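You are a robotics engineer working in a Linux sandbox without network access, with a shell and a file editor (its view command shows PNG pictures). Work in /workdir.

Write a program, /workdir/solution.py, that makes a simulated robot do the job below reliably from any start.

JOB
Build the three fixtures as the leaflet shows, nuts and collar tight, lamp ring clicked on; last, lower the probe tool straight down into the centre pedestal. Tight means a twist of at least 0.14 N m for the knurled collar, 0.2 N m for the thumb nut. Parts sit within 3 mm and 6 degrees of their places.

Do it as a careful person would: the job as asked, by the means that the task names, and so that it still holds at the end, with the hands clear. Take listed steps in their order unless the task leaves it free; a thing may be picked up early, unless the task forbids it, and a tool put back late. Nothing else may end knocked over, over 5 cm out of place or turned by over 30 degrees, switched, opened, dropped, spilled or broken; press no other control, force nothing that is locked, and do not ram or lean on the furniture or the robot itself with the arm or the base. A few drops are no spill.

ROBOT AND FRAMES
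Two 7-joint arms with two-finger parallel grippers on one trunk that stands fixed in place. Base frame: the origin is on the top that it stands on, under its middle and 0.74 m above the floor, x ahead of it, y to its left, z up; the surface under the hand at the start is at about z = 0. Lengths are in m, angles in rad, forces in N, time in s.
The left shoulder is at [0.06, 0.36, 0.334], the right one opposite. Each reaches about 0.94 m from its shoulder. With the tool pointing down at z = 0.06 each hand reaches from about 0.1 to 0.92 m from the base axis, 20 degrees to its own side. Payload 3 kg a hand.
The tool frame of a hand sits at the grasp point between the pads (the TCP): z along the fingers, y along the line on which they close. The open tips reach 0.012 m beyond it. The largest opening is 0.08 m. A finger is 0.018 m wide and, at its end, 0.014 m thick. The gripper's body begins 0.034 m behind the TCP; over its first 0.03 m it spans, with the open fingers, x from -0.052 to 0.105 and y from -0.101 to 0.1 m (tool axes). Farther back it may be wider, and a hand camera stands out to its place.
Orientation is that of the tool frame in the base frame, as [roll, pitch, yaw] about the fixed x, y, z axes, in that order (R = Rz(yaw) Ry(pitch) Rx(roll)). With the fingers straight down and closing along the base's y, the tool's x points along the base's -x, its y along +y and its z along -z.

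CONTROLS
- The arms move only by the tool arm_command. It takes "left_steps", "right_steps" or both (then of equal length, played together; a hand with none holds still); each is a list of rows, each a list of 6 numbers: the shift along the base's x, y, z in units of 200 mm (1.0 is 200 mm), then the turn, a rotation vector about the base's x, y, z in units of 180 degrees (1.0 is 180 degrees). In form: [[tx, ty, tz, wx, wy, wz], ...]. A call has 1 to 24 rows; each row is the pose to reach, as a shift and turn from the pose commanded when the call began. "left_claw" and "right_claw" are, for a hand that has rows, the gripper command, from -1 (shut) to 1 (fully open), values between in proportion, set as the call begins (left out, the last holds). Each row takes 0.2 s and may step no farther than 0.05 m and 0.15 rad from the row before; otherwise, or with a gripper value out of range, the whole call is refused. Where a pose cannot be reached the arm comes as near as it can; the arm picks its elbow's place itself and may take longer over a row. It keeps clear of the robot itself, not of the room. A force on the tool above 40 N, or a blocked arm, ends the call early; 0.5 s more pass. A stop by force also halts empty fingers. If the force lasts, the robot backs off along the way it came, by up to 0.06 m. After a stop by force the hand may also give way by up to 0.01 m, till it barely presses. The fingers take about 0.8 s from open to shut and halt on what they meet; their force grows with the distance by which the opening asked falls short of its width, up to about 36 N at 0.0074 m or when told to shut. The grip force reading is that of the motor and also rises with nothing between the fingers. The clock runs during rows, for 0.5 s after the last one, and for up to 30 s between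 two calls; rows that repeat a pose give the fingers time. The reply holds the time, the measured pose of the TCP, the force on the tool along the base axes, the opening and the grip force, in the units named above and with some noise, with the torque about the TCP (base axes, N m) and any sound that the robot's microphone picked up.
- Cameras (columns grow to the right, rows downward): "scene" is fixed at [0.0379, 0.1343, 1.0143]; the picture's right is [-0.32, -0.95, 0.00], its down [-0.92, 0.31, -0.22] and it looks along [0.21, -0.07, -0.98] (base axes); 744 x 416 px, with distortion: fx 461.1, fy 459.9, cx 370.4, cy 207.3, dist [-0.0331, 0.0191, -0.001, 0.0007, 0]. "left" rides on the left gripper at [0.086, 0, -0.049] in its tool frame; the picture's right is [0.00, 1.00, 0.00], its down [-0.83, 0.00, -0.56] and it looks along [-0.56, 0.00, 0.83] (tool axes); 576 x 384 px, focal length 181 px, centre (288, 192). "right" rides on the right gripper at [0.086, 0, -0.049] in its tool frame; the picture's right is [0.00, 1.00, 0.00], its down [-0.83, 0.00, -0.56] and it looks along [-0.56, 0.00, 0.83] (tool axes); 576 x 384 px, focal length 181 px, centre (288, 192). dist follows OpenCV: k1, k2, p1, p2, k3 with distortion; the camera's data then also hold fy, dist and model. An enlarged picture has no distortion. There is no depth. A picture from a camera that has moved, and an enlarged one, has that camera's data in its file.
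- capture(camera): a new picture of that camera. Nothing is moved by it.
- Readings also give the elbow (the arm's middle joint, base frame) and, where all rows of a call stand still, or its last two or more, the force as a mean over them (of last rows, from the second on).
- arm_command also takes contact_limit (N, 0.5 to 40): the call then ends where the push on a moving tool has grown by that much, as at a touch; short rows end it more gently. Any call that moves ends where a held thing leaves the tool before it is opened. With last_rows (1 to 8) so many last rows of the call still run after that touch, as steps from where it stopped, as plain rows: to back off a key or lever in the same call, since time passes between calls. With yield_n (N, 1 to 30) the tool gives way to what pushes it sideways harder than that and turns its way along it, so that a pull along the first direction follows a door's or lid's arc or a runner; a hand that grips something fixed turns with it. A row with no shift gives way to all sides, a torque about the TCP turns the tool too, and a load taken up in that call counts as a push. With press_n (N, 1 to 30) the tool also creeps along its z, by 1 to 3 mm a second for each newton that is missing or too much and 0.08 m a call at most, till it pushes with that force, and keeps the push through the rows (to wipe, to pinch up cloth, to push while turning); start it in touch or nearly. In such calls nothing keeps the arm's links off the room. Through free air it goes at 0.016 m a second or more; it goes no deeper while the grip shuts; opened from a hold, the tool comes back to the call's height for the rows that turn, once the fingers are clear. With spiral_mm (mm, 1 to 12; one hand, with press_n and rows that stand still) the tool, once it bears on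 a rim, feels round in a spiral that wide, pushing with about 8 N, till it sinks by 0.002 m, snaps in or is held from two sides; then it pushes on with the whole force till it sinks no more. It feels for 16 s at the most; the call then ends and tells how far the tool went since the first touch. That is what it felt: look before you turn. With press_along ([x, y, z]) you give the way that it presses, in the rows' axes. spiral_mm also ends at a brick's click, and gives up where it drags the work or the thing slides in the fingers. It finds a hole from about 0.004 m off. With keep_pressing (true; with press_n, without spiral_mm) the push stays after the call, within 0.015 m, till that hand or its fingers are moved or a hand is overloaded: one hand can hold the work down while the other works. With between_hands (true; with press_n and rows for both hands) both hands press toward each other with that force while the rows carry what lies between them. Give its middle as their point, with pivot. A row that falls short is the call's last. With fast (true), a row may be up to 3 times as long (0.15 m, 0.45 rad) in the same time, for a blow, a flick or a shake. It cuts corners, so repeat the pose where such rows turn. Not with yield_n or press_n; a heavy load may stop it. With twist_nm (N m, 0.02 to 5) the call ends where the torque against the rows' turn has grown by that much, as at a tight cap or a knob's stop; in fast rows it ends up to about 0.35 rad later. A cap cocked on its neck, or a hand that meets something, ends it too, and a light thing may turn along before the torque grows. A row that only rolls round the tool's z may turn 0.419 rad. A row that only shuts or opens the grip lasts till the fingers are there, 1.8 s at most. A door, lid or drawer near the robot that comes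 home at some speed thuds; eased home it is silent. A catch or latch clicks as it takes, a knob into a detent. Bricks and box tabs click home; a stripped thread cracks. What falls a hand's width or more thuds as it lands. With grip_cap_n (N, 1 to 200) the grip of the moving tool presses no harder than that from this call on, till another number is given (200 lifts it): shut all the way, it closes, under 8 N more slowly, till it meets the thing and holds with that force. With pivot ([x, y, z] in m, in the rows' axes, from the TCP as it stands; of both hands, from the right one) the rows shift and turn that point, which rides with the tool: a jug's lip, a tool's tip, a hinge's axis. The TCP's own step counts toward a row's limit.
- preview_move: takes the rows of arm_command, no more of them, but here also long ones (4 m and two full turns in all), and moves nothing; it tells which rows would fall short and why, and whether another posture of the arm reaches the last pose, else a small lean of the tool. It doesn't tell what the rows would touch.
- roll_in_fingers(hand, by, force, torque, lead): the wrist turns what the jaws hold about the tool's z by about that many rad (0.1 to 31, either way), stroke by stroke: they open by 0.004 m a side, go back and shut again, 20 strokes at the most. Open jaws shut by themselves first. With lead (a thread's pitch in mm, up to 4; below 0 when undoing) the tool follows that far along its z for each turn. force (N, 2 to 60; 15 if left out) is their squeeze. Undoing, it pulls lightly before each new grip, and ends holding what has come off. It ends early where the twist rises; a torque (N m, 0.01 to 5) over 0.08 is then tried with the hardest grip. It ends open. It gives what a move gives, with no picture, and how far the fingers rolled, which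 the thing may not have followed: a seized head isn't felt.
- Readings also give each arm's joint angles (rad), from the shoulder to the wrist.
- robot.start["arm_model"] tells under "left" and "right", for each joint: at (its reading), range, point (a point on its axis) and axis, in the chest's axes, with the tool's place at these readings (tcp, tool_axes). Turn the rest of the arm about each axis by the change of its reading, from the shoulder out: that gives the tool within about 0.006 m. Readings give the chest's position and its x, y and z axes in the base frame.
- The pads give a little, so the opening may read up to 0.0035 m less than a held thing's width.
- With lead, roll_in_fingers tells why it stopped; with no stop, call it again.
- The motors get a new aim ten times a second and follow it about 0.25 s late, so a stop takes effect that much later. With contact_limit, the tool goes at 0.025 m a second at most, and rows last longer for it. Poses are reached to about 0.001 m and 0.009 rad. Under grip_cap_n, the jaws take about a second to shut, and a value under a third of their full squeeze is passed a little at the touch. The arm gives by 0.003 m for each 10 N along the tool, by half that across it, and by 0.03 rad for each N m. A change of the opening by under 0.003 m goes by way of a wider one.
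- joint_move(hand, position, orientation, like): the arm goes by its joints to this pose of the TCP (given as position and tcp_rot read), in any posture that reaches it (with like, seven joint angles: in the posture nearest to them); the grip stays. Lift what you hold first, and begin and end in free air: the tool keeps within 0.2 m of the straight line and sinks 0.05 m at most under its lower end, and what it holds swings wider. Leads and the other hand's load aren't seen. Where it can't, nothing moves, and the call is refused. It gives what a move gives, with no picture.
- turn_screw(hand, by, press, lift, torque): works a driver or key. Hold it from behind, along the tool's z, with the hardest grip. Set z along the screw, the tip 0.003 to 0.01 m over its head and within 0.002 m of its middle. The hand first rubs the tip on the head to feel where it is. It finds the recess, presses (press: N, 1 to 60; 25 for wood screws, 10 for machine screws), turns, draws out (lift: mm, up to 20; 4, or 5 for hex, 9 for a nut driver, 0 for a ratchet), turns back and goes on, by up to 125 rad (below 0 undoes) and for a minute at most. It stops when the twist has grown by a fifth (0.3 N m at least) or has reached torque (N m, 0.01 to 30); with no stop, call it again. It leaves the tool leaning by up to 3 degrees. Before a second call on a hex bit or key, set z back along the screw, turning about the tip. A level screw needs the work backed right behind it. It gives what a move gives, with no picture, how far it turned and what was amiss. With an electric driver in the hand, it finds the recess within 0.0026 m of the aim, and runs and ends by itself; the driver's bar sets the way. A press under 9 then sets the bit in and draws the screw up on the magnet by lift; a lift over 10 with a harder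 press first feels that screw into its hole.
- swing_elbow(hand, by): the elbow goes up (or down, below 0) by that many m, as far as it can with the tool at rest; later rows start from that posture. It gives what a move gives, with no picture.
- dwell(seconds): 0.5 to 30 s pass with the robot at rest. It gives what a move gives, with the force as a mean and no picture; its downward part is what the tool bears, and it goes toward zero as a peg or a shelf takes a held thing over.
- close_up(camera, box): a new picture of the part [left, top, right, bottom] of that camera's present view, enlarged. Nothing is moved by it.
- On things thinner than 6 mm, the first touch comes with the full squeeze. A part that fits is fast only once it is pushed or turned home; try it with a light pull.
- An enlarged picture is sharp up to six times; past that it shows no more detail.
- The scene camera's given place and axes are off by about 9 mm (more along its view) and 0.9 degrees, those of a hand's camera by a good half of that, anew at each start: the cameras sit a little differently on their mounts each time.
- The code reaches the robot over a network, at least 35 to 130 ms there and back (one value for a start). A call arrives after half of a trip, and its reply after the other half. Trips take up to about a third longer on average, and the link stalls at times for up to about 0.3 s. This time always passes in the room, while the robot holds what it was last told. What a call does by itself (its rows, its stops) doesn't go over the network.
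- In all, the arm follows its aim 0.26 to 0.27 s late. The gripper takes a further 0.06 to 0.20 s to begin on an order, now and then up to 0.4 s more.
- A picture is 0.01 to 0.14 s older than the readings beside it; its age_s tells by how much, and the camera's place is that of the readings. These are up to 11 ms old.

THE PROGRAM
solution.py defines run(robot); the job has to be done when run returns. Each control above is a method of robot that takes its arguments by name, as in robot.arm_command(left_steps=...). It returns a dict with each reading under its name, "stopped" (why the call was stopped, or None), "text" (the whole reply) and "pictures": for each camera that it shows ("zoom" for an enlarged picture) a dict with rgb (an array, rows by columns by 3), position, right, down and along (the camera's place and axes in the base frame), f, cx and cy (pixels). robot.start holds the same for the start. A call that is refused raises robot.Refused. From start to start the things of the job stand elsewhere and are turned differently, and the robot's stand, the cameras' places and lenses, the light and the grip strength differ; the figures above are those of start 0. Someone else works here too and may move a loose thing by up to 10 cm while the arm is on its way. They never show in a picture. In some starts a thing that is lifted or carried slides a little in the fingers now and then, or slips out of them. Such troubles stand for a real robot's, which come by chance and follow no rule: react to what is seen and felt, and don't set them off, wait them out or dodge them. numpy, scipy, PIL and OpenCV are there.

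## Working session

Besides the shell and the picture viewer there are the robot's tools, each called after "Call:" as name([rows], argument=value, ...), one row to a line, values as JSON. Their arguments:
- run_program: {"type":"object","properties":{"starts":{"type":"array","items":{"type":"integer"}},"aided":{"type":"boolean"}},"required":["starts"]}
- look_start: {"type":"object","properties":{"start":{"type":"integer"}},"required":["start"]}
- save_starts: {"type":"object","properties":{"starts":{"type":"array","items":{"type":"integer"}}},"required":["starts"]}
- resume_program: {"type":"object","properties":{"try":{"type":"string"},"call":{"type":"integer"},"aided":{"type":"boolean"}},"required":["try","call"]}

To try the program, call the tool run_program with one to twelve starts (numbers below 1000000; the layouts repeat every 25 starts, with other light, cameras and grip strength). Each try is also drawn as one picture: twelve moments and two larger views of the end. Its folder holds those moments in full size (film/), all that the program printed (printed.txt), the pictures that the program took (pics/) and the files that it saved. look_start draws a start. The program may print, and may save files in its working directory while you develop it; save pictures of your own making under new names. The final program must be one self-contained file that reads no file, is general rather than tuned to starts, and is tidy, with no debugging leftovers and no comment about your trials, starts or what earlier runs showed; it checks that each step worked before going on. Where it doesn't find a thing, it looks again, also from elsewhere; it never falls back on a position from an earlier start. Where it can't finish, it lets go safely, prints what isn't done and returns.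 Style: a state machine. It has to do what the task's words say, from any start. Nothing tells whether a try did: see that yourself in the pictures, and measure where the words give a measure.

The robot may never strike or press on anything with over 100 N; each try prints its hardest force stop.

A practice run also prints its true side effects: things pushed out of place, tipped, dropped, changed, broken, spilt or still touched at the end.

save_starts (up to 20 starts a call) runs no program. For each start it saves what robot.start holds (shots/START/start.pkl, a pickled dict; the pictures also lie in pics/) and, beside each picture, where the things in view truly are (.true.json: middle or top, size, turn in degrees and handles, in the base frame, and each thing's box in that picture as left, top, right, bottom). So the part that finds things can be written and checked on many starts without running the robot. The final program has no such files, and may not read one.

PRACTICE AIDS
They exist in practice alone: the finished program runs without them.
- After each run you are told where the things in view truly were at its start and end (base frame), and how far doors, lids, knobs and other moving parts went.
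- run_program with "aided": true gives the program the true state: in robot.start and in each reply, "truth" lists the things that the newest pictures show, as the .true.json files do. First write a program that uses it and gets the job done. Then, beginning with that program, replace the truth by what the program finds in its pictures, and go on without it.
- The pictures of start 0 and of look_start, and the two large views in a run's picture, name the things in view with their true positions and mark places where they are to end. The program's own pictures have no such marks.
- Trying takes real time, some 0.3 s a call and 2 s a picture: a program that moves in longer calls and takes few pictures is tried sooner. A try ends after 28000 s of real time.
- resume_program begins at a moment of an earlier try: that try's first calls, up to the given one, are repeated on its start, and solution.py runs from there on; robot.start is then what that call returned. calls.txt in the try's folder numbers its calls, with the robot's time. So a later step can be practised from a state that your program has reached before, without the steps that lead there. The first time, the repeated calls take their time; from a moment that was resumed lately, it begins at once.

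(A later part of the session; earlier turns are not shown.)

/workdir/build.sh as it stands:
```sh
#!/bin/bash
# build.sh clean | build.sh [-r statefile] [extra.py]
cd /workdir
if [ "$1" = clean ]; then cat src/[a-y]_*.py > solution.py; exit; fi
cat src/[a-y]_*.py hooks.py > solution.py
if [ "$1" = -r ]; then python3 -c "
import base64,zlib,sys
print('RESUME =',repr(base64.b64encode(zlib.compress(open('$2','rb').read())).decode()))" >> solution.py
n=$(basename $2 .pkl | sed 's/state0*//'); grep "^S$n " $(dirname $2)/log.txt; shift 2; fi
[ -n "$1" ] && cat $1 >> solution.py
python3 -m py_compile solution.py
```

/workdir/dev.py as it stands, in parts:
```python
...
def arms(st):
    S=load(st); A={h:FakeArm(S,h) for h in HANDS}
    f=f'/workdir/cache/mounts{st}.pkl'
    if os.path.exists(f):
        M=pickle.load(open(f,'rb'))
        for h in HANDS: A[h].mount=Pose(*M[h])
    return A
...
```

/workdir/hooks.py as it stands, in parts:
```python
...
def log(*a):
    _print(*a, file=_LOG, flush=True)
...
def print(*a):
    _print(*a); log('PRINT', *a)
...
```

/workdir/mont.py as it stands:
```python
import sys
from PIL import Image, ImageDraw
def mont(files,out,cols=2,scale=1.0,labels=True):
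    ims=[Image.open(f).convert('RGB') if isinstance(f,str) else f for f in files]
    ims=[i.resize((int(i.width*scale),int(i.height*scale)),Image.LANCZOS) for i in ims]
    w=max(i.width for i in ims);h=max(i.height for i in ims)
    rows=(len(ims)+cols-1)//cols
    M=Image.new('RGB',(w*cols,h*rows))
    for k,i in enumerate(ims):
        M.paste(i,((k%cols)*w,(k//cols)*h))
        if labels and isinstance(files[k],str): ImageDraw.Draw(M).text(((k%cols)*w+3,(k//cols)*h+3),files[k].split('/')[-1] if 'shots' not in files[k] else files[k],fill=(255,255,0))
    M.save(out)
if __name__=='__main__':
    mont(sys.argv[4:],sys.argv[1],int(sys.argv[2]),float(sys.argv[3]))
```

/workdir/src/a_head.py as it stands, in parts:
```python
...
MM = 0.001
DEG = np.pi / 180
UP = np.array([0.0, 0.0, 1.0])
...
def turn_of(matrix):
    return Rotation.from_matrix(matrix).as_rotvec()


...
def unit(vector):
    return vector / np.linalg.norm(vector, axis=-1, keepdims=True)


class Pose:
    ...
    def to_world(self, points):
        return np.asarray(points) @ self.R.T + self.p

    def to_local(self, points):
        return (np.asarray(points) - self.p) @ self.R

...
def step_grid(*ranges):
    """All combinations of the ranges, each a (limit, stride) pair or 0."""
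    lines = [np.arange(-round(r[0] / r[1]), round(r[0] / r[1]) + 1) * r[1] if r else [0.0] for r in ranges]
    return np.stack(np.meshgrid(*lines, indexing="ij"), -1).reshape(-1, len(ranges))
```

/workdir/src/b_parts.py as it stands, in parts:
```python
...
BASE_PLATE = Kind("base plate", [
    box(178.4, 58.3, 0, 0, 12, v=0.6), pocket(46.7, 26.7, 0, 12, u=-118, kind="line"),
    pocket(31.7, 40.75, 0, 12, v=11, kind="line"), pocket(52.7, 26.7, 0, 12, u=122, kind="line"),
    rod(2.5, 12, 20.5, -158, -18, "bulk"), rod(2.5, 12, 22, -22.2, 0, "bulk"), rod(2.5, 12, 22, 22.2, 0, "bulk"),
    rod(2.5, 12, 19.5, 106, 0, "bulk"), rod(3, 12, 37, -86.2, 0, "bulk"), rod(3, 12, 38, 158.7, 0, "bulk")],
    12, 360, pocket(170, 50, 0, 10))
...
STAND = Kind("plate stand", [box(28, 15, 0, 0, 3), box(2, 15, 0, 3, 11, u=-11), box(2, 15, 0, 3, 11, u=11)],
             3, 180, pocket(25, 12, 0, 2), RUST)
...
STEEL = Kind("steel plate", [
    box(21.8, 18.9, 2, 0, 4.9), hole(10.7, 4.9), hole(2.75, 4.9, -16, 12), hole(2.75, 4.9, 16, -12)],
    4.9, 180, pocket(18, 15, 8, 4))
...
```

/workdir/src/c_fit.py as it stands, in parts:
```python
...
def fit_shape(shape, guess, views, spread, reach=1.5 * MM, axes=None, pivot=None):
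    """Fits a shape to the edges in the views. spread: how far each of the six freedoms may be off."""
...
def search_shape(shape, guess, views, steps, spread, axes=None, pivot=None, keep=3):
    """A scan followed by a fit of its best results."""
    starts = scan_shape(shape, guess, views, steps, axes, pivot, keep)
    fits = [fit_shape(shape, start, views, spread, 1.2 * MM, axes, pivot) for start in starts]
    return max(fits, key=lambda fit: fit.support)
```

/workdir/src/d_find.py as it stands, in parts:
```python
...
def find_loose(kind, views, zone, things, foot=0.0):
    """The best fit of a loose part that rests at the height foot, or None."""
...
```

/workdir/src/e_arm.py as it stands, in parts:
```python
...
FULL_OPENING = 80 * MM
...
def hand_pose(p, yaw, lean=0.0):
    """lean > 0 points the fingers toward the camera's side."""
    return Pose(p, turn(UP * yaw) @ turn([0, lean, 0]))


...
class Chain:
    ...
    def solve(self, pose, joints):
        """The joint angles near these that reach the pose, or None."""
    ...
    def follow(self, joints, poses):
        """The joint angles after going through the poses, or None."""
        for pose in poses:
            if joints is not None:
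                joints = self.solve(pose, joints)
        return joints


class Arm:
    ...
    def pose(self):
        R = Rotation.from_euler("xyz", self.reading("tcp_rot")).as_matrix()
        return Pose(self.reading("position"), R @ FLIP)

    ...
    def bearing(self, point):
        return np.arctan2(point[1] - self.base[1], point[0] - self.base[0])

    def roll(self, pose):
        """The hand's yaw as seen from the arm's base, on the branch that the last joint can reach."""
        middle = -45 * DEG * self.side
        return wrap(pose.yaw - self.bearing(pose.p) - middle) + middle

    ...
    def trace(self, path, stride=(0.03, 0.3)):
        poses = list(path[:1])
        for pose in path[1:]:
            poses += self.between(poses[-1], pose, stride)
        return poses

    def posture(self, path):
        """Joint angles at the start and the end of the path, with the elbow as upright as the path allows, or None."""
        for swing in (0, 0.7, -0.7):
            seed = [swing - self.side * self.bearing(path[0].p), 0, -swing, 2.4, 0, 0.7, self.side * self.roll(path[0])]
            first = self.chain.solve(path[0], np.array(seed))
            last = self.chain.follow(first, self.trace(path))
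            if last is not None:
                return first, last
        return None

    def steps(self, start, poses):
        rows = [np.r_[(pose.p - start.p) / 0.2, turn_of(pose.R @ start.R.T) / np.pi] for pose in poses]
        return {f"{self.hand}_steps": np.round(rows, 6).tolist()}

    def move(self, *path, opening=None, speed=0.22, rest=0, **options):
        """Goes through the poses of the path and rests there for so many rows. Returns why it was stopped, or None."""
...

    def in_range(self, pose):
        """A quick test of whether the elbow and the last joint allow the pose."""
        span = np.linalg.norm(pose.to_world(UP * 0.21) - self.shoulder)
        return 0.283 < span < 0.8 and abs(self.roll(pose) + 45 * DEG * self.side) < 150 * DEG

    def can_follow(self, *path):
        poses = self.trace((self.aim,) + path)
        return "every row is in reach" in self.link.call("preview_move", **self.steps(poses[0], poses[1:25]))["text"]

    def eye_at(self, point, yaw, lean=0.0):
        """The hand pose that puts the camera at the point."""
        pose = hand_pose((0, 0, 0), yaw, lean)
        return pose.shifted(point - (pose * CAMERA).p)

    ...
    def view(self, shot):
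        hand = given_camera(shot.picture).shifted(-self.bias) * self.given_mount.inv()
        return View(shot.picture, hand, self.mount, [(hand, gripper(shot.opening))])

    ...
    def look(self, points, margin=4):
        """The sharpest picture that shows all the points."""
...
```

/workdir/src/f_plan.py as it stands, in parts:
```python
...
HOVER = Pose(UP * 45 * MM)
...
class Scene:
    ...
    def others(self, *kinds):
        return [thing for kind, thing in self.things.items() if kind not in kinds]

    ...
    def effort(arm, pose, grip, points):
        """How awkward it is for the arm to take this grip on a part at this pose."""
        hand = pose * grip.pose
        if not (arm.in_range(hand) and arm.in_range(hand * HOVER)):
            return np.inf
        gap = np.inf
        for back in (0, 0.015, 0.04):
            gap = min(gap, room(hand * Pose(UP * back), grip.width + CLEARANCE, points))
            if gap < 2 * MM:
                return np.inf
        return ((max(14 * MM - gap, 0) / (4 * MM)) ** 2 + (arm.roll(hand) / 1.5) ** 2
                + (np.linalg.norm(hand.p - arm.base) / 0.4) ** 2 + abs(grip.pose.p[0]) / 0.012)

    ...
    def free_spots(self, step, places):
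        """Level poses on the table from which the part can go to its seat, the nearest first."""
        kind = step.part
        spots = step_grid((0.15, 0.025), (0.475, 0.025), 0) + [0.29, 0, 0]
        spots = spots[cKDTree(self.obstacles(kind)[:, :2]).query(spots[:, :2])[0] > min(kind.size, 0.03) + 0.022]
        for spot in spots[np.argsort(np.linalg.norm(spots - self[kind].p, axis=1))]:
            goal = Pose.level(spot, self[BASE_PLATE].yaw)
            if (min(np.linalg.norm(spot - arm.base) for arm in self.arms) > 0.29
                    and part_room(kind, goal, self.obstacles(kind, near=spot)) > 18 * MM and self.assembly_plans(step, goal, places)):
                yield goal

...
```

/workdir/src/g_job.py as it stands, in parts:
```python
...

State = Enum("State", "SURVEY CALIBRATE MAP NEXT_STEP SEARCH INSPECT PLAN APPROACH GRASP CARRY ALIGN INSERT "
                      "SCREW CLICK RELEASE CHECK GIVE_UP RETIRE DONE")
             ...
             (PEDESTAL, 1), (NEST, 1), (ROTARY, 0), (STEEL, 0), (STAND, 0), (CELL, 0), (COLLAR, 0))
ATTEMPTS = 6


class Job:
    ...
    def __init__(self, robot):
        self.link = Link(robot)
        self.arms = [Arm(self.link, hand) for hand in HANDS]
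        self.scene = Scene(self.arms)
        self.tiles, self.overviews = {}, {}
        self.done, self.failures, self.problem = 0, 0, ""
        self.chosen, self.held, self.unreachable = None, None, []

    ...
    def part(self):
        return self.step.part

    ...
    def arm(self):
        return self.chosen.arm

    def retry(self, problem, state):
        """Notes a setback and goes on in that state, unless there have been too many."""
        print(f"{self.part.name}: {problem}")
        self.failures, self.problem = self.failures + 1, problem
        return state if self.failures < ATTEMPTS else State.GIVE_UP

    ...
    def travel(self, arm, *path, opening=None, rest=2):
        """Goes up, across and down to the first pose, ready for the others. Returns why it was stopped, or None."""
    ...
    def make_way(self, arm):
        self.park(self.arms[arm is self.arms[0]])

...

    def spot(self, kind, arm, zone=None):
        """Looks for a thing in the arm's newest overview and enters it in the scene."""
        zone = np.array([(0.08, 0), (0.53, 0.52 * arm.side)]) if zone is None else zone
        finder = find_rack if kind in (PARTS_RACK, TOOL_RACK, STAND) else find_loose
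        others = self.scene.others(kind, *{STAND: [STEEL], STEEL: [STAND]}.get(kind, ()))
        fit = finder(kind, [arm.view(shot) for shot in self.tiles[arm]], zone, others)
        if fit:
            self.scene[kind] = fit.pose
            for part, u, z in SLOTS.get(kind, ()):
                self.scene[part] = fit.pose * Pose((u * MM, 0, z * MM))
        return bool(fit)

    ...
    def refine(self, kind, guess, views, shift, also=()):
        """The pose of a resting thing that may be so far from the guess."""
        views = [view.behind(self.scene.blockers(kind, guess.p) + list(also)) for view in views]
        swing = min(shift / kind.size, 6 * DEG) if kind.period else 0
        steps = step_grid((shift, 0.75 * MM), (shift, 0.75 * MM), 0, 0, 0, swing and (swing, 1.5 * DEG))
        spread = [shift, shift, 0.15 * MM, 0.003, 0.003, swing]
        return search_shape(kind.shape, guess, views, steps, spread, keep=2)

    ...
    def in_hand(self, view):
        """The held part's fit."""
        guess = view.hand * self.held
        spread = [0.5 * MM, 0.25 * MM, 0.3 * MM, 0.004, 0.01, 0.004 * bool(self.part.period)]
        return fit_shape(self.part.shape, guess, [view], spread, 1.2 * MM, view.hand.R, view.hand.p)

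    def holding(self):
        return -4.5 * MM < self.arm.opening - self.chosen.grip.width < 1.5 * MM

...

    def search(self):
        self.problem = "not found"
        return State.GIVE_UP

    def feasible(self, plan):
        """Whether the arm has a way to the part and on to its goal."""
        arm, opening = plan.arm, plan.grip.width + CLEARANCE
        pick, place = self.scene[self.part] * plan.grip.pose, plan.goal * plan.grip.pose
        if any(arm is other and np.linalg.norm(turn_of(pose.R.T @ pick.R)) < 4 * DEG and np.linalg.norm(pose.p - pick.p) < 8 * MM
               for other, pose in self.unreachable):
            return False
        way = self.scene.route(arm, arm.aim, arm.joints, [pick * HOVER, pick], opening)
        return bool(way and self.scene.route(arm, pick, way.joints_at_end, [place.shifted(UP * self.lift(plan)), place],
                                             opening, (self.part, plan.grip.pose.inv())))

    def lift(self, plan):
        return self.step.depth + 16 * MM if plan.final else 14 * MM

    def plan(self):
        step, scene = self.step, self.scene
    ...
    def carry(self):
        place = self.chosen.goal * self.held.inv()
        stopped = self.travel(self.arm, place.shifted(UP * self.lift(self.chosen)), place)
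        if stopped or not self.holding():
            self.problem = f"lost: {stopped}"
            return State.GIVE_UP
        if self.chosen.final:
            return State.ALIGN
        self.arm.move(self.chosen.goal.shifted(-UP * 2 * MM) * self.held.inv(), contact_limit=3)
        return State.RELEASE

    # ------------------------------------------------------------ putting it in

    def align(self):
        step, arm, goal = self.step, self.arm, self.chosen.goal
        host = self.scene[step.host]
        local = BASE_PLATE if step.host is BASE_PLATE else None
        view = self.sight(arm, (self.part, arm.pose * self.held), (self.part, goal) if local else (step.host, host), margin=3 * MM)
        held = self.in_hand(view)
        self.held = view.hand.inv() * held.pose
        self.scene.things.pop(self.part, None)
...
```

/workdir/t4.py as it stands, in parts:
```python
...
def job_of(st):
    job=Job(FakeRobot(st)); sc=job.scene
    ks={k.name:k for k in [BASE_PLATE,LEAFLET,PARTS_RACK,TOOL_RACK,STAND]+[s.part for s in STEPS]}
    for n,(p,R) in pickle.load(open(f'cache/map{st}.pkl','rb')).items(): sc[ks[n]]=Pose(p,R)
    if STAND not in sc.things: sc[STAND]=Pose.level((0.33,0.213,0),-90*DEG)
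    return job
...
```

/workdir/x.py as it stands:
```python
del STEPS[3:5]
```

```bash
cd /workdir && sed -n '/^S15 /,/^S26 /p' runs/024_start3/log.txt | sed -E "s/ o[0-9.]+ F\[[^]]*\] T\[[^]]*\]//" | cut -c1-230 | grep -v FIT; python3 - <<'E'
from t4 import *
job=job_of(3); R=job.arms[1]
for z in (0.03,0.05,0.075,0.1):
  for yaw in (0,90):
    P=hand_pose((0.329,-0.475,z),yaw*DEG); r=R.posture([P,hand_pose((0.329,-0.475,0.03),yaw*DEG)]); print(z,yaw,r)
E
```

```text
S15 #58 APPROACH pedestal block real 160 right grip (0.0 -11.0 31.1 y90.0 t15.0) w27 goal (340.0 -475.0 0.0 y-90.0 t0.0) STAGE
   #59 t126 r3   -> (309.8 67.7 119.0 y90.3 t0.1) q[1.0,0.2,0.1,2.4,-0.0,0.5,-0.5] 
   #60 t128 r0 joint_move  -> (430.2 -225.5 123.8 y53.7 t7.5) q[0.3,0.0,0.0,2.7,-0.1,0.6,-0.5] 
   #61 t130 r0 joint_move  -> (329.6 -464.0 118.4 y16.6 t14.9) q[-0.4,-0.2,0.0,2.9,-0.2,0.6,-0.4] 
   #62 preview ok
   #63 t131 r4  {'right_claw': -0.12} -> (317.4 -467.4 72.4 y16.6 t15.0) q[-0.4,-0.0,0.0,2.9,-0.4,0.5,-0.3] 
S16 #64 GRASP pedestal block real 168 
   #65 t134 r4   -> (313.0 -468.8 54.5 y16.6 t15.0) q[-0.4,0.1,0.0,2.9,-0.5,0.4,-0.2] 
  *#66 t136 r1  {'contact_limit': 6} -> (307.4 -470.0 31.5 y16.6 t15.0) q[-0.4,0.2,-0.1,2.9,-0.6,0.3,-0.2] 
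   #67 t137 r1  {'right_claw': -1.0} -> (307.2 -470.0 31.2 y16.6 t15.0) q[-0.4,0.2,-0.1,2.9,-0.6,0.3,-0.1] 
S17 #67 CARRY pedestal block real 171 
   #68 t138 r0 joint_move  -> (328.9 -475.0 45.7 y0.2 t15.1) q[-0.4,0.1,0.0,2.9,-0.3,0.4,-0.1] 
   #69 preview ok
   #70 t139 r3   -> (328.7 -475.0 45.6 y0.2 t15.1) q[-0.4,0.1,0.0,2.9,-0.3,0.4,-0.1] 
  *#71 t141 r1  {'contact_limit': 3} -> (328.2 -474.7 31.1 y0.2 t15.1) q[-0.4,0.2,0.0,2.9,-0.3,0.4,-0.1] stop row 1: TOUCH
S18 #71 RELEASE pedestal block real 175 height -0.02
   #72 t142 r1  {'right_claw': -0.12} -> (329.2 -474.9 31.1 y0.2 t15.1) q[-0.4,0.2,0.0,2.8,-0.3,0.4,-0.1] 
   #73 t144 r5   -> (342.1 -474.0 73.4 y0.2 t15.1) q[-0.4,0.0,0.1,2.8,-0.2,0.5,-0.2] 
S19 #73 CHECK pedestal block real 176 
S20 #74 PLAN pedestal block real 178 
S21 #74 APPROACH pedestal block real 179 right grip (0.0 -11.0 30.0 y90.0 t0.0) w27 goal (320.8 -50.3 12.0 y-90.0 t0.0) final
   #75 t148 r0 joint_move  -> (337.3 -492.8 80.7 y-0.2 t7.7) q[0.2,-0.0,-0.7,2.9,-0.4,0.3,-0.1] 
  *REFUSED joint_move it found no way there; nothing moved
PRINT pedestal block: the arm did not get there (it found no way there; nothing moved)
S22 #75 PLAN pedestal block real 181 
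S23 #75 APPROACH pedestal block real 182 right grip (0.0 -11.0 30.0 y180.0 t0.0) w27 goal (320.8 -50.3 12.0 y-90.0 t0.0) final
   #76 t152 r0 joint_move  -> (328.5 -474.9 74.5 y90.1 t0.2) q[0.9,-0.1,-1.4,3.0,-0.6,0.2,-1.6] 
   #77 preview right hand would fall short: row 2, 3 (row 2: joint 4 at its end (1 is at the shoulder); short by 0.018 m and 0.0 rad; another posture of the arm reac
PRINT pedestal block: the arm did not get there (out of reach)
S24 #77 PLAN pedestal block real 185 
S25 #77 APPROACH pedestal block real 188 right grip (0.0 -11.0 30.0 y0.0 t0.0) w27 goal (340.0 -475.0 0.0 y-90.0 t0.0) STAGE
   #78 t158 r0 joint_move  -> (346.7 -481.5 92.2 y29.8 t2.8) q[0.0,-0.1,-0.5,3.0,-0.2,0.2,-0.8] 
   #79 t161 r0 joint_move  -> (345.4 -484.2 92.5 y-30.0 t2.6) q[-0.8,-0.1,0.5,3.0,0.2,0.2,0.0] 
   #80 t163 r0 joint_move  -> (328.5 -475.1 75.1 y-90.1 t0.1) q[-1.6,-0.1,1.4,3.0,0.5,0.2,0.8] 
   #81 preview ok
   #82 t164 r3  {'right_claw': -0.12} -> (328.5 -475.2 75.2 y-90.0 t0.1) q[-1.6,-0.1,1.4,3.0,0.5,0.2,0.8] 
S26 #83 GRASP pedestal block real 196 
0.03 0 (array([-0.4 ,  0.21,  0.  ,  2.99,  0.  , -0.07, -0.4 ]), array([-0.4 ,  0.21,  0.  ,  2.99,  0.  , -0.07, -0.4 ]))
0.03 90 (array([-0.4 ,  0.21,  0.  ,  2.99,  0.  , -0.07, -1.97]), array([-0.4 ,  0.21,  0.  ,  2.99,  0.  , -0.07, -1.97]))
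0.05 0 (array([-0.4 ,  0.11,  0.  ,  3.02,  0.  ,  0.02, -0.4 ]), array([-0.4 ,  0.21,  0.  ,  3.  ,  0.  , -0.07, -0.4 ]))
0.05 90 (array([-0.4 ,  0.11,  0.  ,  3.02,  0.  ,  0.02, -1.97]), array([-0.4 ,  0.21,  0.  ,  3.  ,  0.  , -0.07, -1.97]))
0.075 0 (array([ 0.86, -0.08, -1.44,  3.02, -0.54,  0.16, -0.04]), array([ 2.08, -0.28, -2.8 ,  2.86, -1.3 ,  0.1 ,  0.56]))
0.075 90 (array([ 0.86, -0.08, -1.44,  3.02, -0.54,  0.16, -1.61]), array([ 2.08, -0.28, -2.8 ,  2.86, -1.3 ,  0.1 , -1.01]))
0.1 0 (array([-1.21, -0.24,  1.02,  3.02,  0.69,  0.32, -0.87]), array([-2.84, -0.28,  2.76,  2.85,  1.32,  0.11, -1.39]))
0.1 90 (array([-1.21, -0.24,  1.02,  3.02,  0.69,  0.32, -2.44]), array([-2.84, -0.28,  2.76,  2.85,  1.32,  0.11, -2.96]))
```

```bash
cd /workdir && python3 - <<'E'
p='src/e_arm.py'; s=open(p).read()
a=s.index('    def posture(self'); b=s.index('    def steps(self')
s=s[:a]+'''    def posture(self, path):
        """Joint angles at the start and the end of the path, with the elbow upright, or None."""
        seed = np.array([-self.side * self.bearing(path[0].p), 0, 0, 2.4, 0, 0.7, self.side * self.roll(path[0])])
        first = self.chain.solve(path[0], seed)
        last = self.chain.follow(first, self.trace(path))
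        if last is None or max(first[3], last[3]) > self.chain.high[3] - 0.015 or abs(last[2]) > 0.9:
            return None
        return first, last

'''+s[b:]
a=s.index('    def in_range(self'); b=s.index('    def can_follow')
s=s[:a]+'''    def slack(self, pose):
        """A quick measure of how far the pose is from the limits of the elbow and the last joint."""
        flange, axis = pose.to_world(UP * 0.207), pose.R[:, 2]
        inward = self.shoulder + UP * 0.1 - flange
        span = np.linalg.norm(flange + 0.088 * unit(inward - axis * (inward @ axis)) - self.shoulder)
        return min(span - 0.221, (0.705 - span) / 2, (155 * DEG - abs(self.roll(pose) + 45 * DEG * self.side)) / 10)

'''+s[b:]
open(p,'w').write(s)
p='src/f_plan.py'; s=open(p).read()
s=s.replace('''        if not (arm.in_range(hand) and arm.in_range(hand * HOVER)):
            return np.inf
''','''        slack = min(arm.slack(hand), arm.slack(hand * HOVER))
        if slack < 0:
            return np.inf
''')
s=s.replace('''        return ((max(14 * MM - gap, 0) / (4 * MM)) ** 2 + (arm.roll(hand) / 1.5) ** 2
''','''        return ((max(14 * MM - gap, 0) / (4 * MM)) ** 2 + (max(30 * MM - slack, 0) / (12 * MM)) ** 2 + (arm.roll(hand) / 1.5) ** 2
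''')
s=s.replace("for arm in self.arms) > 0.29","for arm in self.arms) > 0.335")
open(p,'w').write(s)
E
./build.sh x.py; export OPENBLAS_NUM_THREADS=1; (python3 t4.py 0 1 2 6 7 8 & python3 t4.py 3 4 5 9 10 11; wait)
```

```text
3 rotary R; pedest fetchr15 R; nest b L; first  L; second fetchr25 L; chrome L; steel  R; brass  L; blue r R; spring L; green  L; pedest L; knurle R gap16/4; lamp r fetchl25 L; reader fetchl15 R; key to R; stylus R; probe  R 37s
0 rotary R; pedest fetchr45 R; nest b L; first  L; second fetchr15 L; chrome L; steel  fetchr0 L; brass  L; blue r GIVE_UP(185,321); spring L; green  L; pedest L; knurle R gap20/4; lamp r fetchl15 L; reader fetchl15 R; key to R; stylus R; probe  R 47s
4 rotary R; pedest L; nest b fetchl25 L; first  L; second fetchr25 L; chrome L; steel  R; brass  L; blue r R; spring L; green  L; pedest L; knurle R gap20/4; lamp r R; reader fetchl0 R; key to R; stylus R; probe  R 24s
1 rotary L; pedest fetchr40 R; nest b GIVE_UP(199,-244); first  L; second fetchr0 L; chrome L; steel  R; brass  L; blue r R gap5/9; spring L; green  L; pedest L; knurle R gap20/4; lamp r L; reader fetchl15 R; key to R; stylus R; probe  R 18s
5 rotary R; pedest fetchr15 R; nest b L; first  L; second fetchr0 L; chrome L; steel  GIVE_UP(326,179); brass  L; blue r R; spring L gap5/20; green  R; pedest L; knurle R gap20/4; lamp r fetchl25 L; reader fetchl0 R; key to R; stylus R; probe  R 19s
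2 rotary R; pedest fetchr40 R; nest b GIVE_UP(178,-262); first  L; second fetchr15 L; chrome L; steel  GIVE_UP(325,172); brass  L; blue r GIVE_UP(180,301); spring L; green  R; pedest L; knurle R gap20/4; lamp r R; reader fetchr25 R; key to R; stylus R; probe  R 20s
9 rotary R; pedest fetchl25 R; nest b L; first  L; second fetchr15 L; chrome L; steel  GIVE_UP(343,196); brass  L; blue r R; spring L; green  R; pedest L; knurle R gap20/4; lamp r R; reader fetchl0 R; key to R; stylus R; probe  R 16s
6 rotary R; pedest fetchr35 R; nest b GIVE_UP(205,-289); first  L; second fetchr15 L; chrome L; steel  GIVE_UP(313,253); brass  L; blue r GIVE_UP(160,290); spring L; green  fetchl25 L; pedest L; knurle R gap15/4; lamp r fetchl15 L; reader fetchl15 R; key to R; stylus R; probe  R 24s
10 rotary R; pedest GIVE_UP(183,-435); nest b L; first  L; second fetchr0 L; chrome L; steel  fetchr0 L; brass  L; blue r R; spring L; green  R; pedest L; knurle R gap20/4; lamp r R; reader fetchr35 R; key to R; stylus R; probe  R 20s
7 rotary R; pedest fetchr25 L; nest b GIVE_UP(185,-333); first  L; second fetchr25 L; chrome L; steel  GIVE_UP(348,204); brass  L; blue r fetchr25 L; spring L; green  R; pedest L; knurle R gap20/4; lamp r GIVE_UP(178,384); reader fetchl0 R; key to R; stylus R; probe  R 25s
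11 rotary R; pedest fetchr15 L; nest b L; first  L; second fetchr0 L; chrome L; steel  R; brass  L; blue r fetchr25 L; spring L; green  L; pedest L; knurle R gap20/4; lamp r fetchl15 L; reader fetchl0 R; key to R; stylus R; probe  R 33s
8 rotary R; pedest fetchr45 R; nest b L; first  L; second fetchr25 L; chrome L; steel  L; brass  L; blue r R; spring L; green  R gap4/13; pedest L; knurle R gap15/4; lamp r L; reader fetchr25 R; key to R; stylus R; probe  R 25s
```

Call:
run_program(starts=[3])

```text
start 3: the program ran to its end; ended at 103 s after 45 calls; force stops 0; side effects: none; picture: runs/025_start3/film.png
truly, at the start (base frame, m): rotary base middle [0.136, 0.098, 0.009], turned -124.0 degrees; steel plate middle [0.323, 0.257, 0.004], turned -94.0 degrees; chrome barrel middle [0.405, 0.288, 0.022], turned -90.0 degrees; blue ring middle [0.234, 0.194, 0.005], turned -59.0 degrees; brass core middle [0.405, 0.246, 0.02], turned -90.0 degrees; trial key tool middle [0.405, -0.325, 0.056], turned -90.0 degrees; pedestal block middle [0.318, -0.467, 0.02], turned -74.0 degrees; green cell middle [0.422, 0.374, 0.013], turned -102.0 degrees; spring contact middle [0.405, 0.204, 0.024], turned -90.0 degrees; pedestal barrel middle [0.405, 0.162, 0.035], turned -90.0 degrees; trial probe tool middle [0.405, -0.269, 0.047], turned -90.0 degrees; nest base middle [0.249, -0.306, 0.006], turned -98.0 degrees; reader housing middle [0.337, -0.328, 0.007], turned -101.0 degrees; trial stylus tool middle [0.405, -0.381, 0.047], turned -90.0 degrees; knurled collar middle [0.226, 0.26, 0.007], turned -88.0 degrees; lamp ring middle [0.297, 0.406, 0.005], turned -109.0 degrees
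truly, at the end (base frame, m): rotary base middle [0.085, 0.094, 0.009], turned -135.0 degrees; steel plate middle [0.323, 0.257, 0.004], turned -94.0 degrees; chrome barrel middle [0.405, 0.288, 0.022], turned -90.0 degrees; blue ring middle [0.234, 0.194, 0.005], turned -59.0 degrees; brass core middle [0.405, 0.246, 0.02], turned -90.0 degrees; green cell middle [0.422, 0.374, 0.013], turned -102.0 degrees; spring contact middle [0.405, 0.204, 0.024], turned -90.0 degrees; pedestal barrel middle [0.405, 0.162, 0.035], turned -90.0 degrees; trial probe tool middle [0.405, -0.269, 0.047], turned -90.0 degrees; nest base middle [0.249, -0.306, 0.006], turned -98.0 degrees; knurled collar middle [0.226, 0.26, 0.007], turned -88.0 degrees; lamp ring middle [0.297, 0.406, 0.005], turned -109.0 degrees; thumb nut middle [0.484, 0.379, 0.009], turned -77.0 degrees
rotary base: it is not where it was
Stopped: not found
Not done: rotary base, pedestal block, nest base, chrome barrel, steel plate, brass core, blue ring, spring contact, green cell, pedestal barrel, knurled collar, lamp ring, reader housing, key tool, stylus tool, probe tool
```

```bash
cd /workdir && W=170 ./lg | grep -vE "FIT.*sup (0.[89]|1)" | sed -E 's/grip \([^)]*\) //; s/stop row [0-9]+: //' | tail -90
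```

```text
S6 #40 APPROACH rotary base right w52 goal (309.8 67.9 12.0 y-90.0 t0.0) final
  FIT1 refine rotary base sup 0.09 n306 d=[ 3.12 -4.74  0.  ] (137.9 92.5 -0.0 y-122.3 t0.0)
  FIT2 refine rotary base sup 0.09 n305 d=[-3.65 -3.27 -0.  ] (131.1 94.0 -0.0 y59.7 t0.0)
PRINT rotary base: it is not where it was
S7 #45 SEARCH rotary base 
S8 #45 GIVE_UP rotary base 
PRINT Stopped: not found
PRINT Not done: rotary base, pedestal block, nest base, chrome barrel, steel plate, brass core, blue ring, spring contact, green cell, pedestal barrel, knurled collar, la
```

```bash
cd /workdir && python3 - <<'E'
p='src/g_job.py'; s=open(p).read()
a=s.index('    def search(self'); b=s.index('    def feasible')
s=s[:a]+'''    def search(self):
        """Looks for the part round its last place with either arm, then all over the table."""
        known = self.scene.things.pop(self.part, None)
        centre = self.lost_at if self.lost_at is not None else (known.pose if known else self.scene[BASE_PLATE]).p * [1, 1, 0]
        self.lost_at = None
        patches = sorted(PATCHES, key=lambda patch: np.linalg.norm(patch - centre))
        for spot, rank in [(centre, 0), (centre, 1)] + [(patch, rank) for rank in (0, 1) for patch in patches]:
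            views = self.scan(sorted(self.arms, key=lambda arm: np.linalg.norm(spot - arm.base))[rank], spot)
            fits = [find_loose(self.part, views, spot[:2] + [[-PATCH], [PATCH]], self.scene.others(*[STAND] * (self.part is STEEL)), foot)
                    for foot in (0, BASE_PLATE.face) if views]
            fits += [self.refine(self.part, known.pose, views, 3 * MM)] if known and views else []
            fit = max((fit for fit in fits if fit and fit.support > 0.5), key=lambda fit: fit.support, default=None)
            if fit:
                self.scene[self.part] = fit.pose
                return State.INSPECT if self.part is STEEL else State.PLAN
        self.problem = "it was not found"
        return State.GIVE_UP

'''+s[b:]
s=s.replace('''    def spot(self, kind''','''    def scan(self, arm, spot):
        """Views of the patch of table round the spot."""
        self.make_way(arm)
        way = spot - arm.base
        eye = arm.base + unit(way) * np.clip(np.linalg.norm(way), 0.2, 0.36) + UP * 0.3
        if self.travel(arm, arm.eye_at(eye, arm.bearing(spot), 25 * DEG), opening=FULL_OPENING, rest=3):
            return []
        corners = np.array([(-1, -1, 0), (-1, 1, 0), (1, -1, 0), (1, 1, 0)]) * (PATCH + self.part.size) / 2
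        return [arm.view(arm.look(spot + middle + corners)) for middle in corners]

    def spot(self, kind''')
s=s.replace('''ATTEMPTS = 6
''','''# Half the side of a patch of table that is searched at once, and the middles of the patches that cover the table.
PATCH = 0.13
PATCHES = [np.array([x, y, 0]) for x in (0.13, 0.39) for y in (-0.48, -0.24, 0, 0.24, 0.48)]
ATTEMPTS = 10
''')
s=s.replace('''self.chosen, self.held, self.unreachable = None, None, []''','''self.chosen, self.held, self.lost_at, self.unreachable = None, None, None, []''')
s=s.replace('''            self.problem = f"lost: {stopped}"
            return State.GIVE_UP
''','''            return State.RECOVER
''')
s=s.replace('''    # ------------------------------------------------------------ putting it in
''','''    def recover(self):
        """After a carry that went wrong."""
        arm = self.arm
        if self.holding():
            self.unreachable.append((arm, self.scene[self.part] * self.chosen.grip.pose))
            self.chosen = self.chosen._replace(goal=self.scene[self.part], final=False)
            return self.retry("the way was blocked", State.CARRY)
        self.lost_at, self.held = (arm.pose * self.held).p * [1, 1, 0], None
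        arm.move(arm.pose * HOVER, speed=0.1)
        return self.retry("it slipped out of the fingers", State.SEARCH)

    # ------------------------------------------------------------ putting it in
''')
s=s.replace('GRASP CARRY ALIGN','GRASP CARRY RECOVER ALIGN')
s=s.replace('''        guess = view.hand * self.held
        spread = [0.5 * MM, 0.25 * MM, 0.3 * MM, 0.004, 0.01, 0.004 * bool(self.part.period)]
        return fit_shape(self.part.shape, guess, [view], spread, 1.2 * MM, view.hand.R, view.hand.p)
''','''        guess, shape, frame = view.hand * self.held, self.part.shape, (view.hand.R, view.hand.p)
        spread = np.array([0.5 * MM, 0.25 * MM, 0.3 * MM, 0.004, 0.01, 0.004 * bool(self.part.period)])
        firm = fit_shape(shape, guess, [view], spread, 1.2 * MM, *frame)
        steps = step_grid((4 * MM, MM), 0, (8 * MM, MM), 0, (12 * DEG, 3 * DEG), 0)
        slid = search_shape(shape, guess, [view], steps, spread * [4, 1, 10, 1, 6, 1], *frame)
        log('    slid', firm.support, slid.support, view.hand.to_local(slid.pose.p) * 1000 - self.held.p * 1000, turn_of(guess.R.T @ slid.pose.R) / DEG)
        return slid if slid.support > firm.support + 0.12 else firm
''')
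open(p,'w').write(s)
p='lg'; s=open(p).read()
s=s.replace('|FIT|','|FIT|slid|')
open(p,'w').write(s)
E
./build.sh x.py
```

```text
(no output)
```

Call:
run_program(starts=[3])

```text
start 3: the program ran to its end; ended at 869 s after 445 calls; force stops 2, the hardest at 40 N; side effects: none; picture: runs/026_start3/film.png
truly, at the start (base frame, m): rotary base middle [0.136, 0.098, 0.009], turned -124.0 degrees; steel plate middle [0.323, 0.257, 0.004], turned -94.0 degrees; chrome barrel middle [0.405, 0.288, 0.022], turned -90.0 degrees; blue ring middle [0.234, 0.194, 0.005], turned -59.0 degrees; brass core middle [0.405, 0.246, 0.02], turned -90.0 degrees; trial key tool middle [0.405, -0.325, 0.056], turned -90.0 degrees; pedestal block middle [0.318, -0.467, 0.02], turned -74.0 degrees; green cell middle [0.422, 0.374, 0.013], turned -102.0 degrees; spring contact middle [0.405, 0.204, 0.024], turned -90.0 degrees; pedestal barrel middle [0.405, 0.162, 0.035], turned -90.0 degrees; trial probe tool middle [0.405, -0.269, 0.047], turned -90.0 degrees; nest base middle [0.249, -0.306, 0.006], turned -98.0 degrees; reader housing middle [0.337, -0.328, 0.007], turned -101.0 degrees; trial stylus tool middle [0.405, -0.381, 0.047], turned -90.0 degrees; knurled collar middle [0.226, 0.26, 0.007], turned -88.0 degrees; lamp ring middle [0.297, 0.406, 0.005], turned -109.0 degrees
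truly, at the end (base frame, m): rotary base middle [0.31, 0.068, 0.021], turned -90.0 degrees; steel plate middle [0.31, 0.083, 0.027], turned -90.0 degrees; chrome barrel middle [0.31, 0.083, 0.034], turned -90.0 degrees; blue ring middle [0.31, 0.083, 0.034], turned -59.0 degrees; brass core middle [0.31, 0.083, 0.045], turned -91.0 degrees; trial key tool middle [0.309, 0.084, 0.07], turned -90.0 degrees; pedestal block middle [0.321, -0.05, 0.032], turned -90.0 degrees; green cell middle [0.347, -0.05, 0.031], turned -100.0 degrees; spring contact middle [0.31, -0.05, 0.042], turned -89.0 degrees; pedestal barrel middle [0.31, -0.05, 0.063], turned -84.0 degrees; trial probe tool middle [0.132, -0.175, 0.01], turned 87.0 degrees; nest base middle [0.31, -0.172, 0.018], turned -90.0 degrees; reader housing middle [0.31, -0.157, 0.028], turned -90.0 degrees; trial stylus tool middle [0.315, -0.173, 0.057], turned -87.0 degrees; knurled collar middle [0.31, -0.05, 0.053], turned -54.0 degrees; lamp ring middle [0.311, -0.052, 0.095], turned -149.0 degrees
nest base: the arm did not get there (it found no way there; nothing moved)
knurled collar: the arm did not get there (it found no way there; nothing moved)
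knurled collar: the arm did not get there (it found no way there; nothing moved)
```

```bash
cd /workdir && W=170 ./lg | grep -vE "FIT.*sup (0.[89]|1)" | sed -E 's/grip \([^)]*\) //; s/stop row [0-9]+: //; s/([0-9]\.[0-9]{2})[0-9]{5,}/\1/g' | tail -100
```

```text
S21 #74 APPROACH pedestal block right w27 goal (320.8 -50.2 12.0 y-90.0 t0.0) final
  FIT9 refine pedestal block sup 0.48 n416 d=[0.19 0.52 0.02] (440.1 -149.9 0.0 y89.8 t0.0)
    slid 0.84 0.84 [-0.   -0.08  0.23] [ 0.03 -0.66  0.02]
  *#88 t171 r1  {cl: 7} -> (310.0 -51.0 42.4 y90.0 t0.3) o27.4 F[0.9, 0.7, 0.9] the force on the tool passed its limit at 40 N (the readings are from after th
S26 #88 RELEASE pedestal block height 0.11
S30 #91 APPROACH nest base left w52 goal (309.9 -172.2 11.7 y-90.0 t0.0) final
  *REFUSED joint_move it found no way there; nothing moved
PRINT nest base: the arm did not get there (it found no way there; nothing moved)
S32 #95 APPROACH nest base left w52 goal (190.0 -50.0 0.0 y-90.0 t0.0) STAGE
  FIT13 refine nest base sup 0.70 n278 d=[ 0.46 -0.55 -0.23] (249.4 -306.7 -0.2 y82.3 t0.1)
  *#107 t214 l1  {cl: 3} -> (190.8 -16.9 14.7 y-90.1 t14.9) o51.3 F[-0.3, 0.4, 0.3] TOUCH
S35 #107 RELEASE nest base height 0.27
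S38 #110 APPROACH nest base left w52 goal (309.9 -172.2 11.7 y-90.0 t0.0) final
  FIT16 refine nest base sup 0.70 n278 d=[ 0.16  0.36 -0.19] (191.0 -50.0 -0.2 y90.4 t0.1)
    slid 0.95 0.97 [ 1.04  0.14 -0.24] [-0.05  0.53 -0.01]
  *#125 t237 l1  {cl: 7} -> (310.2 -172.7 47.2 y-90.0 t0.6) o51.3 F[-0.3, 0.6, 0.7] TOUCH
  *#126 t240 l3  {press_n: 10, spiral_mm: 2} -> (309.7 -171.8 26.5 y-90.1 t0.3) o51.3 F[-0.1, 1.0, 0.6] the left: [-0.0006, 0.0007, -0.0202] | SANK
S43 #126 RELEASE nest base height 0.18
S47 #129 APPROACH chrome barrel left w20 goal (309.9 82.1 15.8 y-90.0 t0.0) final
    slid 0.71 0.82 [ 2.43  0.36 -1.21] [ 0.71 -0.99  0.  ]
  FIT20 in_hand chrome barrel sup 0.72 n242 d=[ 0.17 -0.07 -0.26] (311.1 81.7 39.9 y-90.0 t0.5)
  *#146 t265 l1  {cl: 7} -> (310.4 80.9 55.2 y-60.0 t0.5) o19.3 F[-1.1, 0.4, -0.6] TOUCH
  *#147 t268 l3  {press_n: 10, spiral_mm: 2} -> (310.4 81.6 48.2 y-60.1 t0.4) o19.3 F[0.0, 0.4, 0.6] the left: [0.0001, 0.0004, -0.0067] | SANK
S52 #147 RELEASE chrome barrel height 0.42
S55 #150 INSPECT steel plate 
S57 #156 APPROACH steel plate right w38 goal (310.2 81.3 23.6 y90.0 t0.0) final
    slid 0.79 0.94 [-0.39 -0.19  1.11] [-0.06 -1.15 -0.07]
  *#175 t320 r1  {cl: 7} -> (309.9 82.0 37.4 y89.9 t1.1) o36.8 F[0.2, 2.9, -1.0] TOUCH
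  *#176 t325 r3  {press_n: 10, spiral_mm: 2} -> (310.3 83.2 36.8 y89.7 t1.2) o36.8 F[-1.5, -0.9, 1.4] the right: [0.0006, 0.0012, 0.0001] | SANK
S62 #176 RELEASE steel plate height 1.30
S66 #179 APPROACH brass core left w18 goal (310.1 81.8 29.2 y-90.0 t0.0) final
    slid 0.94 0.94 [0.35 0.12 0.04] [ 0.82 -0.73 -0.  ]
  *#196 t353 l1  {cl: 7} -> (310.5 82.9 64.5 y-45.2 t0.5) o16.5 F[0.2, 0.4, 2.0] TOUCH
S71 #196 RELEASE brass core height -0.60
S75 #199 APPROACH blue ring right w30 goal (310.1 83.1 29.1 y0.0 t0.0) final
    slid 0.96 0.96 [ 1.07 -0.02 -0.56] [-0.52  0.14 -0.  ]
  *#218 t386 r1  {cl: 7} -> (310.3 83.0 42.8 y74.9 t0.6) o28.2 F[-0.3, -0.9, -0.7] TOUCH
S80 #218 RELEASE blue ring height 0.63
S84 #221 APPROACH spring contact left w11 goal (309.8 -50.3 22.2 y-90.0 t0.0) final
    slid 0.91 0.92 [ 1.25  0.85 -0.79] [ 0.67 -0.06  0.  ]
  FIT38 refine pedestal block sup 0.72 n415 d=[ 0.14 -0.06 -0.02] (320.9 -50.4 12.2 y-89.9 t0.1)
  *#239 t415 l1  {cl: 7} -> (309.5 -50.0 64.7 y-60.2 t0.8) o9.7 F[-0.5, -0.5, 0.8] TOUCH
S89 #239 RELEASE spring contact height -0.43
S93 #242 APPROACH green cell left w14 goal (346.2 -50.3 18.4 y0.0 t0.0) final
    slid 0.91 0.98 [ 1.82  0.25 -1.25] [0.06 2.65 0.  ]
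  *#257 t438 l1  {cl: 7} -> (346.7 -50.5 41.8 y0.0 t0.1) o13.3 F[-0.4, -0.3, 1.4] TOUCH
S98 #257 RELEASE green cell height -0.71
S102 #260 APPROACH pedestal barrel left w17 goal (309.9 -50.0 31.9 y-90.0 t0.0) final
    slid 0.95 0.95 [ 0.8   0.54 -0.66] [0.3  0.04 0.  ]
  FIT46 refine pedestal block sup 0.74 n442 d=[-0.07 -0.13  0.01] (320.8 -50.2 12.2 y-90.1 t0.1)
  *#275 t461 l1  {cl: 7} -> (309.7 -48.8 90.7 y-45.0 t0.3) o16.3 F[2.1, -1.4, -1.0] TOUCH
S107 #275 RELEASE pedestal barrel height 0.25
S111 #278 APPROACH knurled collar right w27 goal (309.5 -49.4 46.0 y-45.0 t0.0) final
  *REFUSED joint_move it found no way there; nothing moved
PRINT knurled collar: the arm did not get there (it found no way there; nothing moved)
S113 #282 APPROACH knurled collar right w27 goal (309.5 -49.4 46.0 y-60.0 t0.0) final
  *REFUSED joint_move it found no way there; nothing moved
PRINT knurled collar: the arm did not get there (it found no way there; nothing moved)
S115 #283 APPROACH knurled collar right w27 goal (309.5 -49.4 46.0 y30.0 t0.0) final
    slid 0.97 0.97 [ 0.28 -0.04 -0.11] [-0.02 -0.04  0.  ]
  *#296 t503 r2  {cl: 7} -> (310.3 -50.3 68.5 y45.1 t0.0) o26.4 F[0.3, -1.1, 1.8] TOUCH
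  *#297 t570 r0 roll_in_fingers {by: 31, force: 20, torque: 0.21, lead: 1.0} -> (310.3 -50.2 66.5 y-94.9 t0.6) o41.5 F[-0.4, -0.8, 0.3] fingers rolled: 18.151 | strokes: 
  *#298 t593 r0 roll_in_fingers {by: 31, force: 20, torque: 0.21, lead: 1.0} -> (309.8 -50.2 65.7 y49.8 t0.0) o41.3 F[0.7, -0.3, -0.2] fingers rolled: 0.367 | strokes: 2 
S121 #298 RELEASE knurled collar height 0.97
S125 #301 APPROACH lamp ring left w23 goal (390.0 425.0 0.0 y0.5 t0.0) STAGE
  *#317 t619 l1  {cl: 3} -> (389.5 425.2 15.1 y15.4 t24.8) o21.9 F[-0.6, 0.1, -0.5] the force on the tool passed its limit at 40 N (the readings are from afte
S128 #317 RELEASE lamp ring height 0.10
S131 #320 APPROACH lamp ring left w23 goal (310.1 -49.9 87.2 y-45.0 t0.0) final
    slid 0.74 0.91 [ 3.14  0.22 -1.92] [ 0.04 -0.4   0.  ]
  *#335 t642 l1  {cl: 7} -> (307.8 -47.6 107.6 y-45.1 t0.4) o21.8 F[0.6, 0.2, 1.4] TOUCH
  *#336 t659 l3  {press_n: 10, spiral_mm: 2} -> (306.9 -47.2 107.1 y-45.0 t0.3) o21.8 F[1.7, 0.7, 8.3] the left: [-0.0011, 0.0009, -0.0003]
  *#337 t676 l3  {press_n: 10, spiral_mm: 2} -> (306.1 -46.1 106.9 y-46.0 t0.2) o21.8 F[-0.4, -1.2, 7.4] the left: [-0.0009, 0.0012, 0.0001]
  *#338 t678 l11  {press_n: 20} -> (307.5 -47.2 106.6 y-45.0 t0.6) o21.8 F[-0.9, 0.5, 19.4] 
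S137 #338 RELEASE lamp ring height 4.05
  FIT57 refine lamp ring sup 0.36 n225 d=[-0.5   4.59 -0.04] (309.5 -44.9 91.2 y-45.0 t0.0)
S141 #341 APPROACH reader housing left w62 goal (190.0 -50.0 0.0 y-90.0 t0.0) STAGE
  *#355 t705 l1  {cl: 3} -> (190.3 -50.8 18.0 y-0.0 t14.8) o61.5 F[-0.8, -0.5, -0.3] TOUCH
S144 #355 RELEASE reader housing height -0.21
S147 #358 APPROACH reader housing right w40 goal (310.4 -156.0 20.4 y-90.0 t0.0) final
    slid 0.96 0.95 [ 0.61 -0.14 -0.2 ] [ 0.03 -0.78 -0.02]
  *#378 t738 r1  {cl: 7} -> (310.0 -156.9 37.5 y90.0 t0.7) o39.3 F[0.3, 0.2, 0.0] TOUCH
S152 #378 RELEASE reader housing height -0.46
S156 #381 APPROACH key tool right w21 goal (309.6 82.9 43.7 y-90.0 t0.0) final
    slid 0.86 0.87 [ 0.32 -0.17 -0.2 ] [ 0.02 -0.55  0.01]
  *#396 t761 r1  {cl: 7} -> (308.9 83.0 98.4 y89.9 t0.4) o20.1 F[0.8, -0.6, 3.2] 
S161 #396 RELEASE key tool height -5.08
S165 #399 APPROACH stylus tool right w21 goal (314.5 -173.1 19.9 y-90.0 t0.0) final
    slid 0.88 0.89 [ 0.46 -0.18 -0.41] [ 0.06 -0.44 -0.  ]
  *#414 t784 r1  {cl: 7} -> (315.5 -173.1 100.1 y90.1 t0.4) o19.9 F[-0.6, -0.1, 1.0] TOUCH
  *#415 t788 r3  {press_n: 10, spiral_mm: 2} -> (314.9 -172.8 89.2 y90.1 t0.6) o19.9 F[0.4, -0.6, 1.3] the right: [-0.0003, 0.0001, -0.0108] | SANK
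  *#416 t805 r3  {press_n: 10, spiral_mm: 2} -> (313.9 -171.5 89.4 y89.0 t0.2) o19.9 F[0.6, -0.8, 8.3] the right: [-0.001, 0.001, 0.0]
S170 #416 RELEASE stylus tool height 2.20
S174 #419 APPROACH probe tool right w20 goal (309.5 -44.9 67.2 y-90.0 t0.0) final
    slid 0.90 0.90 [-0.11  0.08  0.14] [-0.12 -0.05  0.01]
  FIT76 refine lamp ring sup 0.54 n189 d=[1.76 0.04 0.01] (311.3 -44.9 91.2 y-45.0 t0.0)
  *#434 t826 r1  {cl: 7} -> (311.8 -43.4 157.9 y89.8 t0.1) o19.4 F[0.2, 0.3, 3.0] TOUCH
  *#435 t844 r3  {press_n: 10, spiral_mm: 2} -> (310.2 -44.3 157.8 y89.0 t0.5) o19.4 F[2.1, 0.8, 8.1] the right: [-0.0016, -0.001, 0.0]
  *#436 t860 r3  {press_n: 10, spiral_mm: 2} -> (308.5 -44.5 157.6 y89.1 t0.2) o19.4 F[0.8, 0.3, 7.6] the right: [-0.0016, -0.0002, 0.0]
S179 #436 RELEASE probe tool height 26.12
  FIT77 refine probe tool sup 0.47 n325 d=[-0.6  -0.73 -0.  ] (308.0 -45.8 93.4 y-90.3 t0.1)
```

```bash
cd /workdir && d=runs/026_start3; grep -E "FIT(5[3-9]|6[0-9]|7[0-9]) " $d/log.txt | cut -c1-60 | tr '\n' ';'; grep -E "#29[78] " $d/log.txt | grep roll | sed 's/.*q\[//' ; python3 mont.py v/a.png 3 0.9 $d/fit049.jpg $d/fit051.jpg $d/fit055.jpg $d/fit057.jpg $d/fit067.jpg $d/fit071.jpg $d/fit072.jpg $d/fit076.jpg $d/fit077.jpg
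```

```text
  FIT53 refine lamp ring sup 1.00 n199 d=[-0.32  2.27 -0.02];  FIT54 refine lamp ring sup 0.95 n224 d=[-0.39 -0.14 -0.03];  FIT55 in_hand lamp ring sup 0.91 n169 d=[ 2.37 -2.07 -1.92;  FIT56 refine pedestal barrel sup 0.94 n224 d=[-0.34  0.08 ;  FIT57 refine lamp ring sup 0.36 n225 d=[-0.5   4.59 -0.04];  FIT58 refine reader housing sup 0.91 n320 d=[ 0.24 -0.02 -;  FIT59 refine reader housing sup 0.91 n320 d=[ 0.24 -0.02 -;  FIT60 refine reader housing sup 0.89 n320 d=[ 0.53 -0.19 -;  FIT61 refine reader housing sup 0.99 n303 d=[ 0.42 -0.11 -;  FIT62 refine reader housing sup 0.99 n303 d=[ 0.42 -0.11 -;  FIT63 in_hand reader housing sup 0.97 n207 d=[ 0.14  0.45 ;  FIT64 refine nest base sup 0.99 n140 d=[-0.28 -0.05 -0.15];  FIT65 refine reader housing sup 0.96 n270 d=[-0.6  -0.97  ;  FIT66 refine key tool sup 0.86 n301 d=[ 0.68 -0.03 -0.05] ;  FIT67 in_hand key tool sup 0.87 n333 d=[ 0.17  0.27 -0.08];  FIT68 refine brass core sup 0.96 n189 d=[-0.14  0.44  0.01;  FIT69 refine key tool sup 0.87 n319 d=[ 0.41  0.08 -0.1 ] ;  FIT70 refine stylus tool sup 0.89 n312 d=[ 0.51  0.09 -0.0;  FIT71 in_hand stylus tool sup 0.88 n385 d=[ 0.18  0.22 -0.;  FIT72 refine reader housing sup 0.86 n263 d=[ 0.22 -0.15  ;  FIT73 refine stylus tool sup 0.92 n359 d=[-0.31 -0.53  0.0;  FIT74 refine probe tool sup 0.91 n275 d=[ 0.85  0.41 -0.  ;  FIT75 in_hand probe tool sup 0.91 n339 d=[-0.08  0.07  0.0;  FIT76 refine lamp ring sup 0.54 n189 d=[1.76 0.04 0.01] (3;  FIT77 refine probe tool sup 0.47 n325 d=[-0.6  -0.73 -0.  ;1.7,0.3,-0.7,2.7,0.7,0.3,2.1] fingers rolled: 18.151 | strokes: 7
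1.1,0.2,-0.2,2.7,0.2,0.2,-0.1] fingers rolled: 0.367 | strokes: 2 | stopped: the twist at the wrist rose to the torque asked for
```

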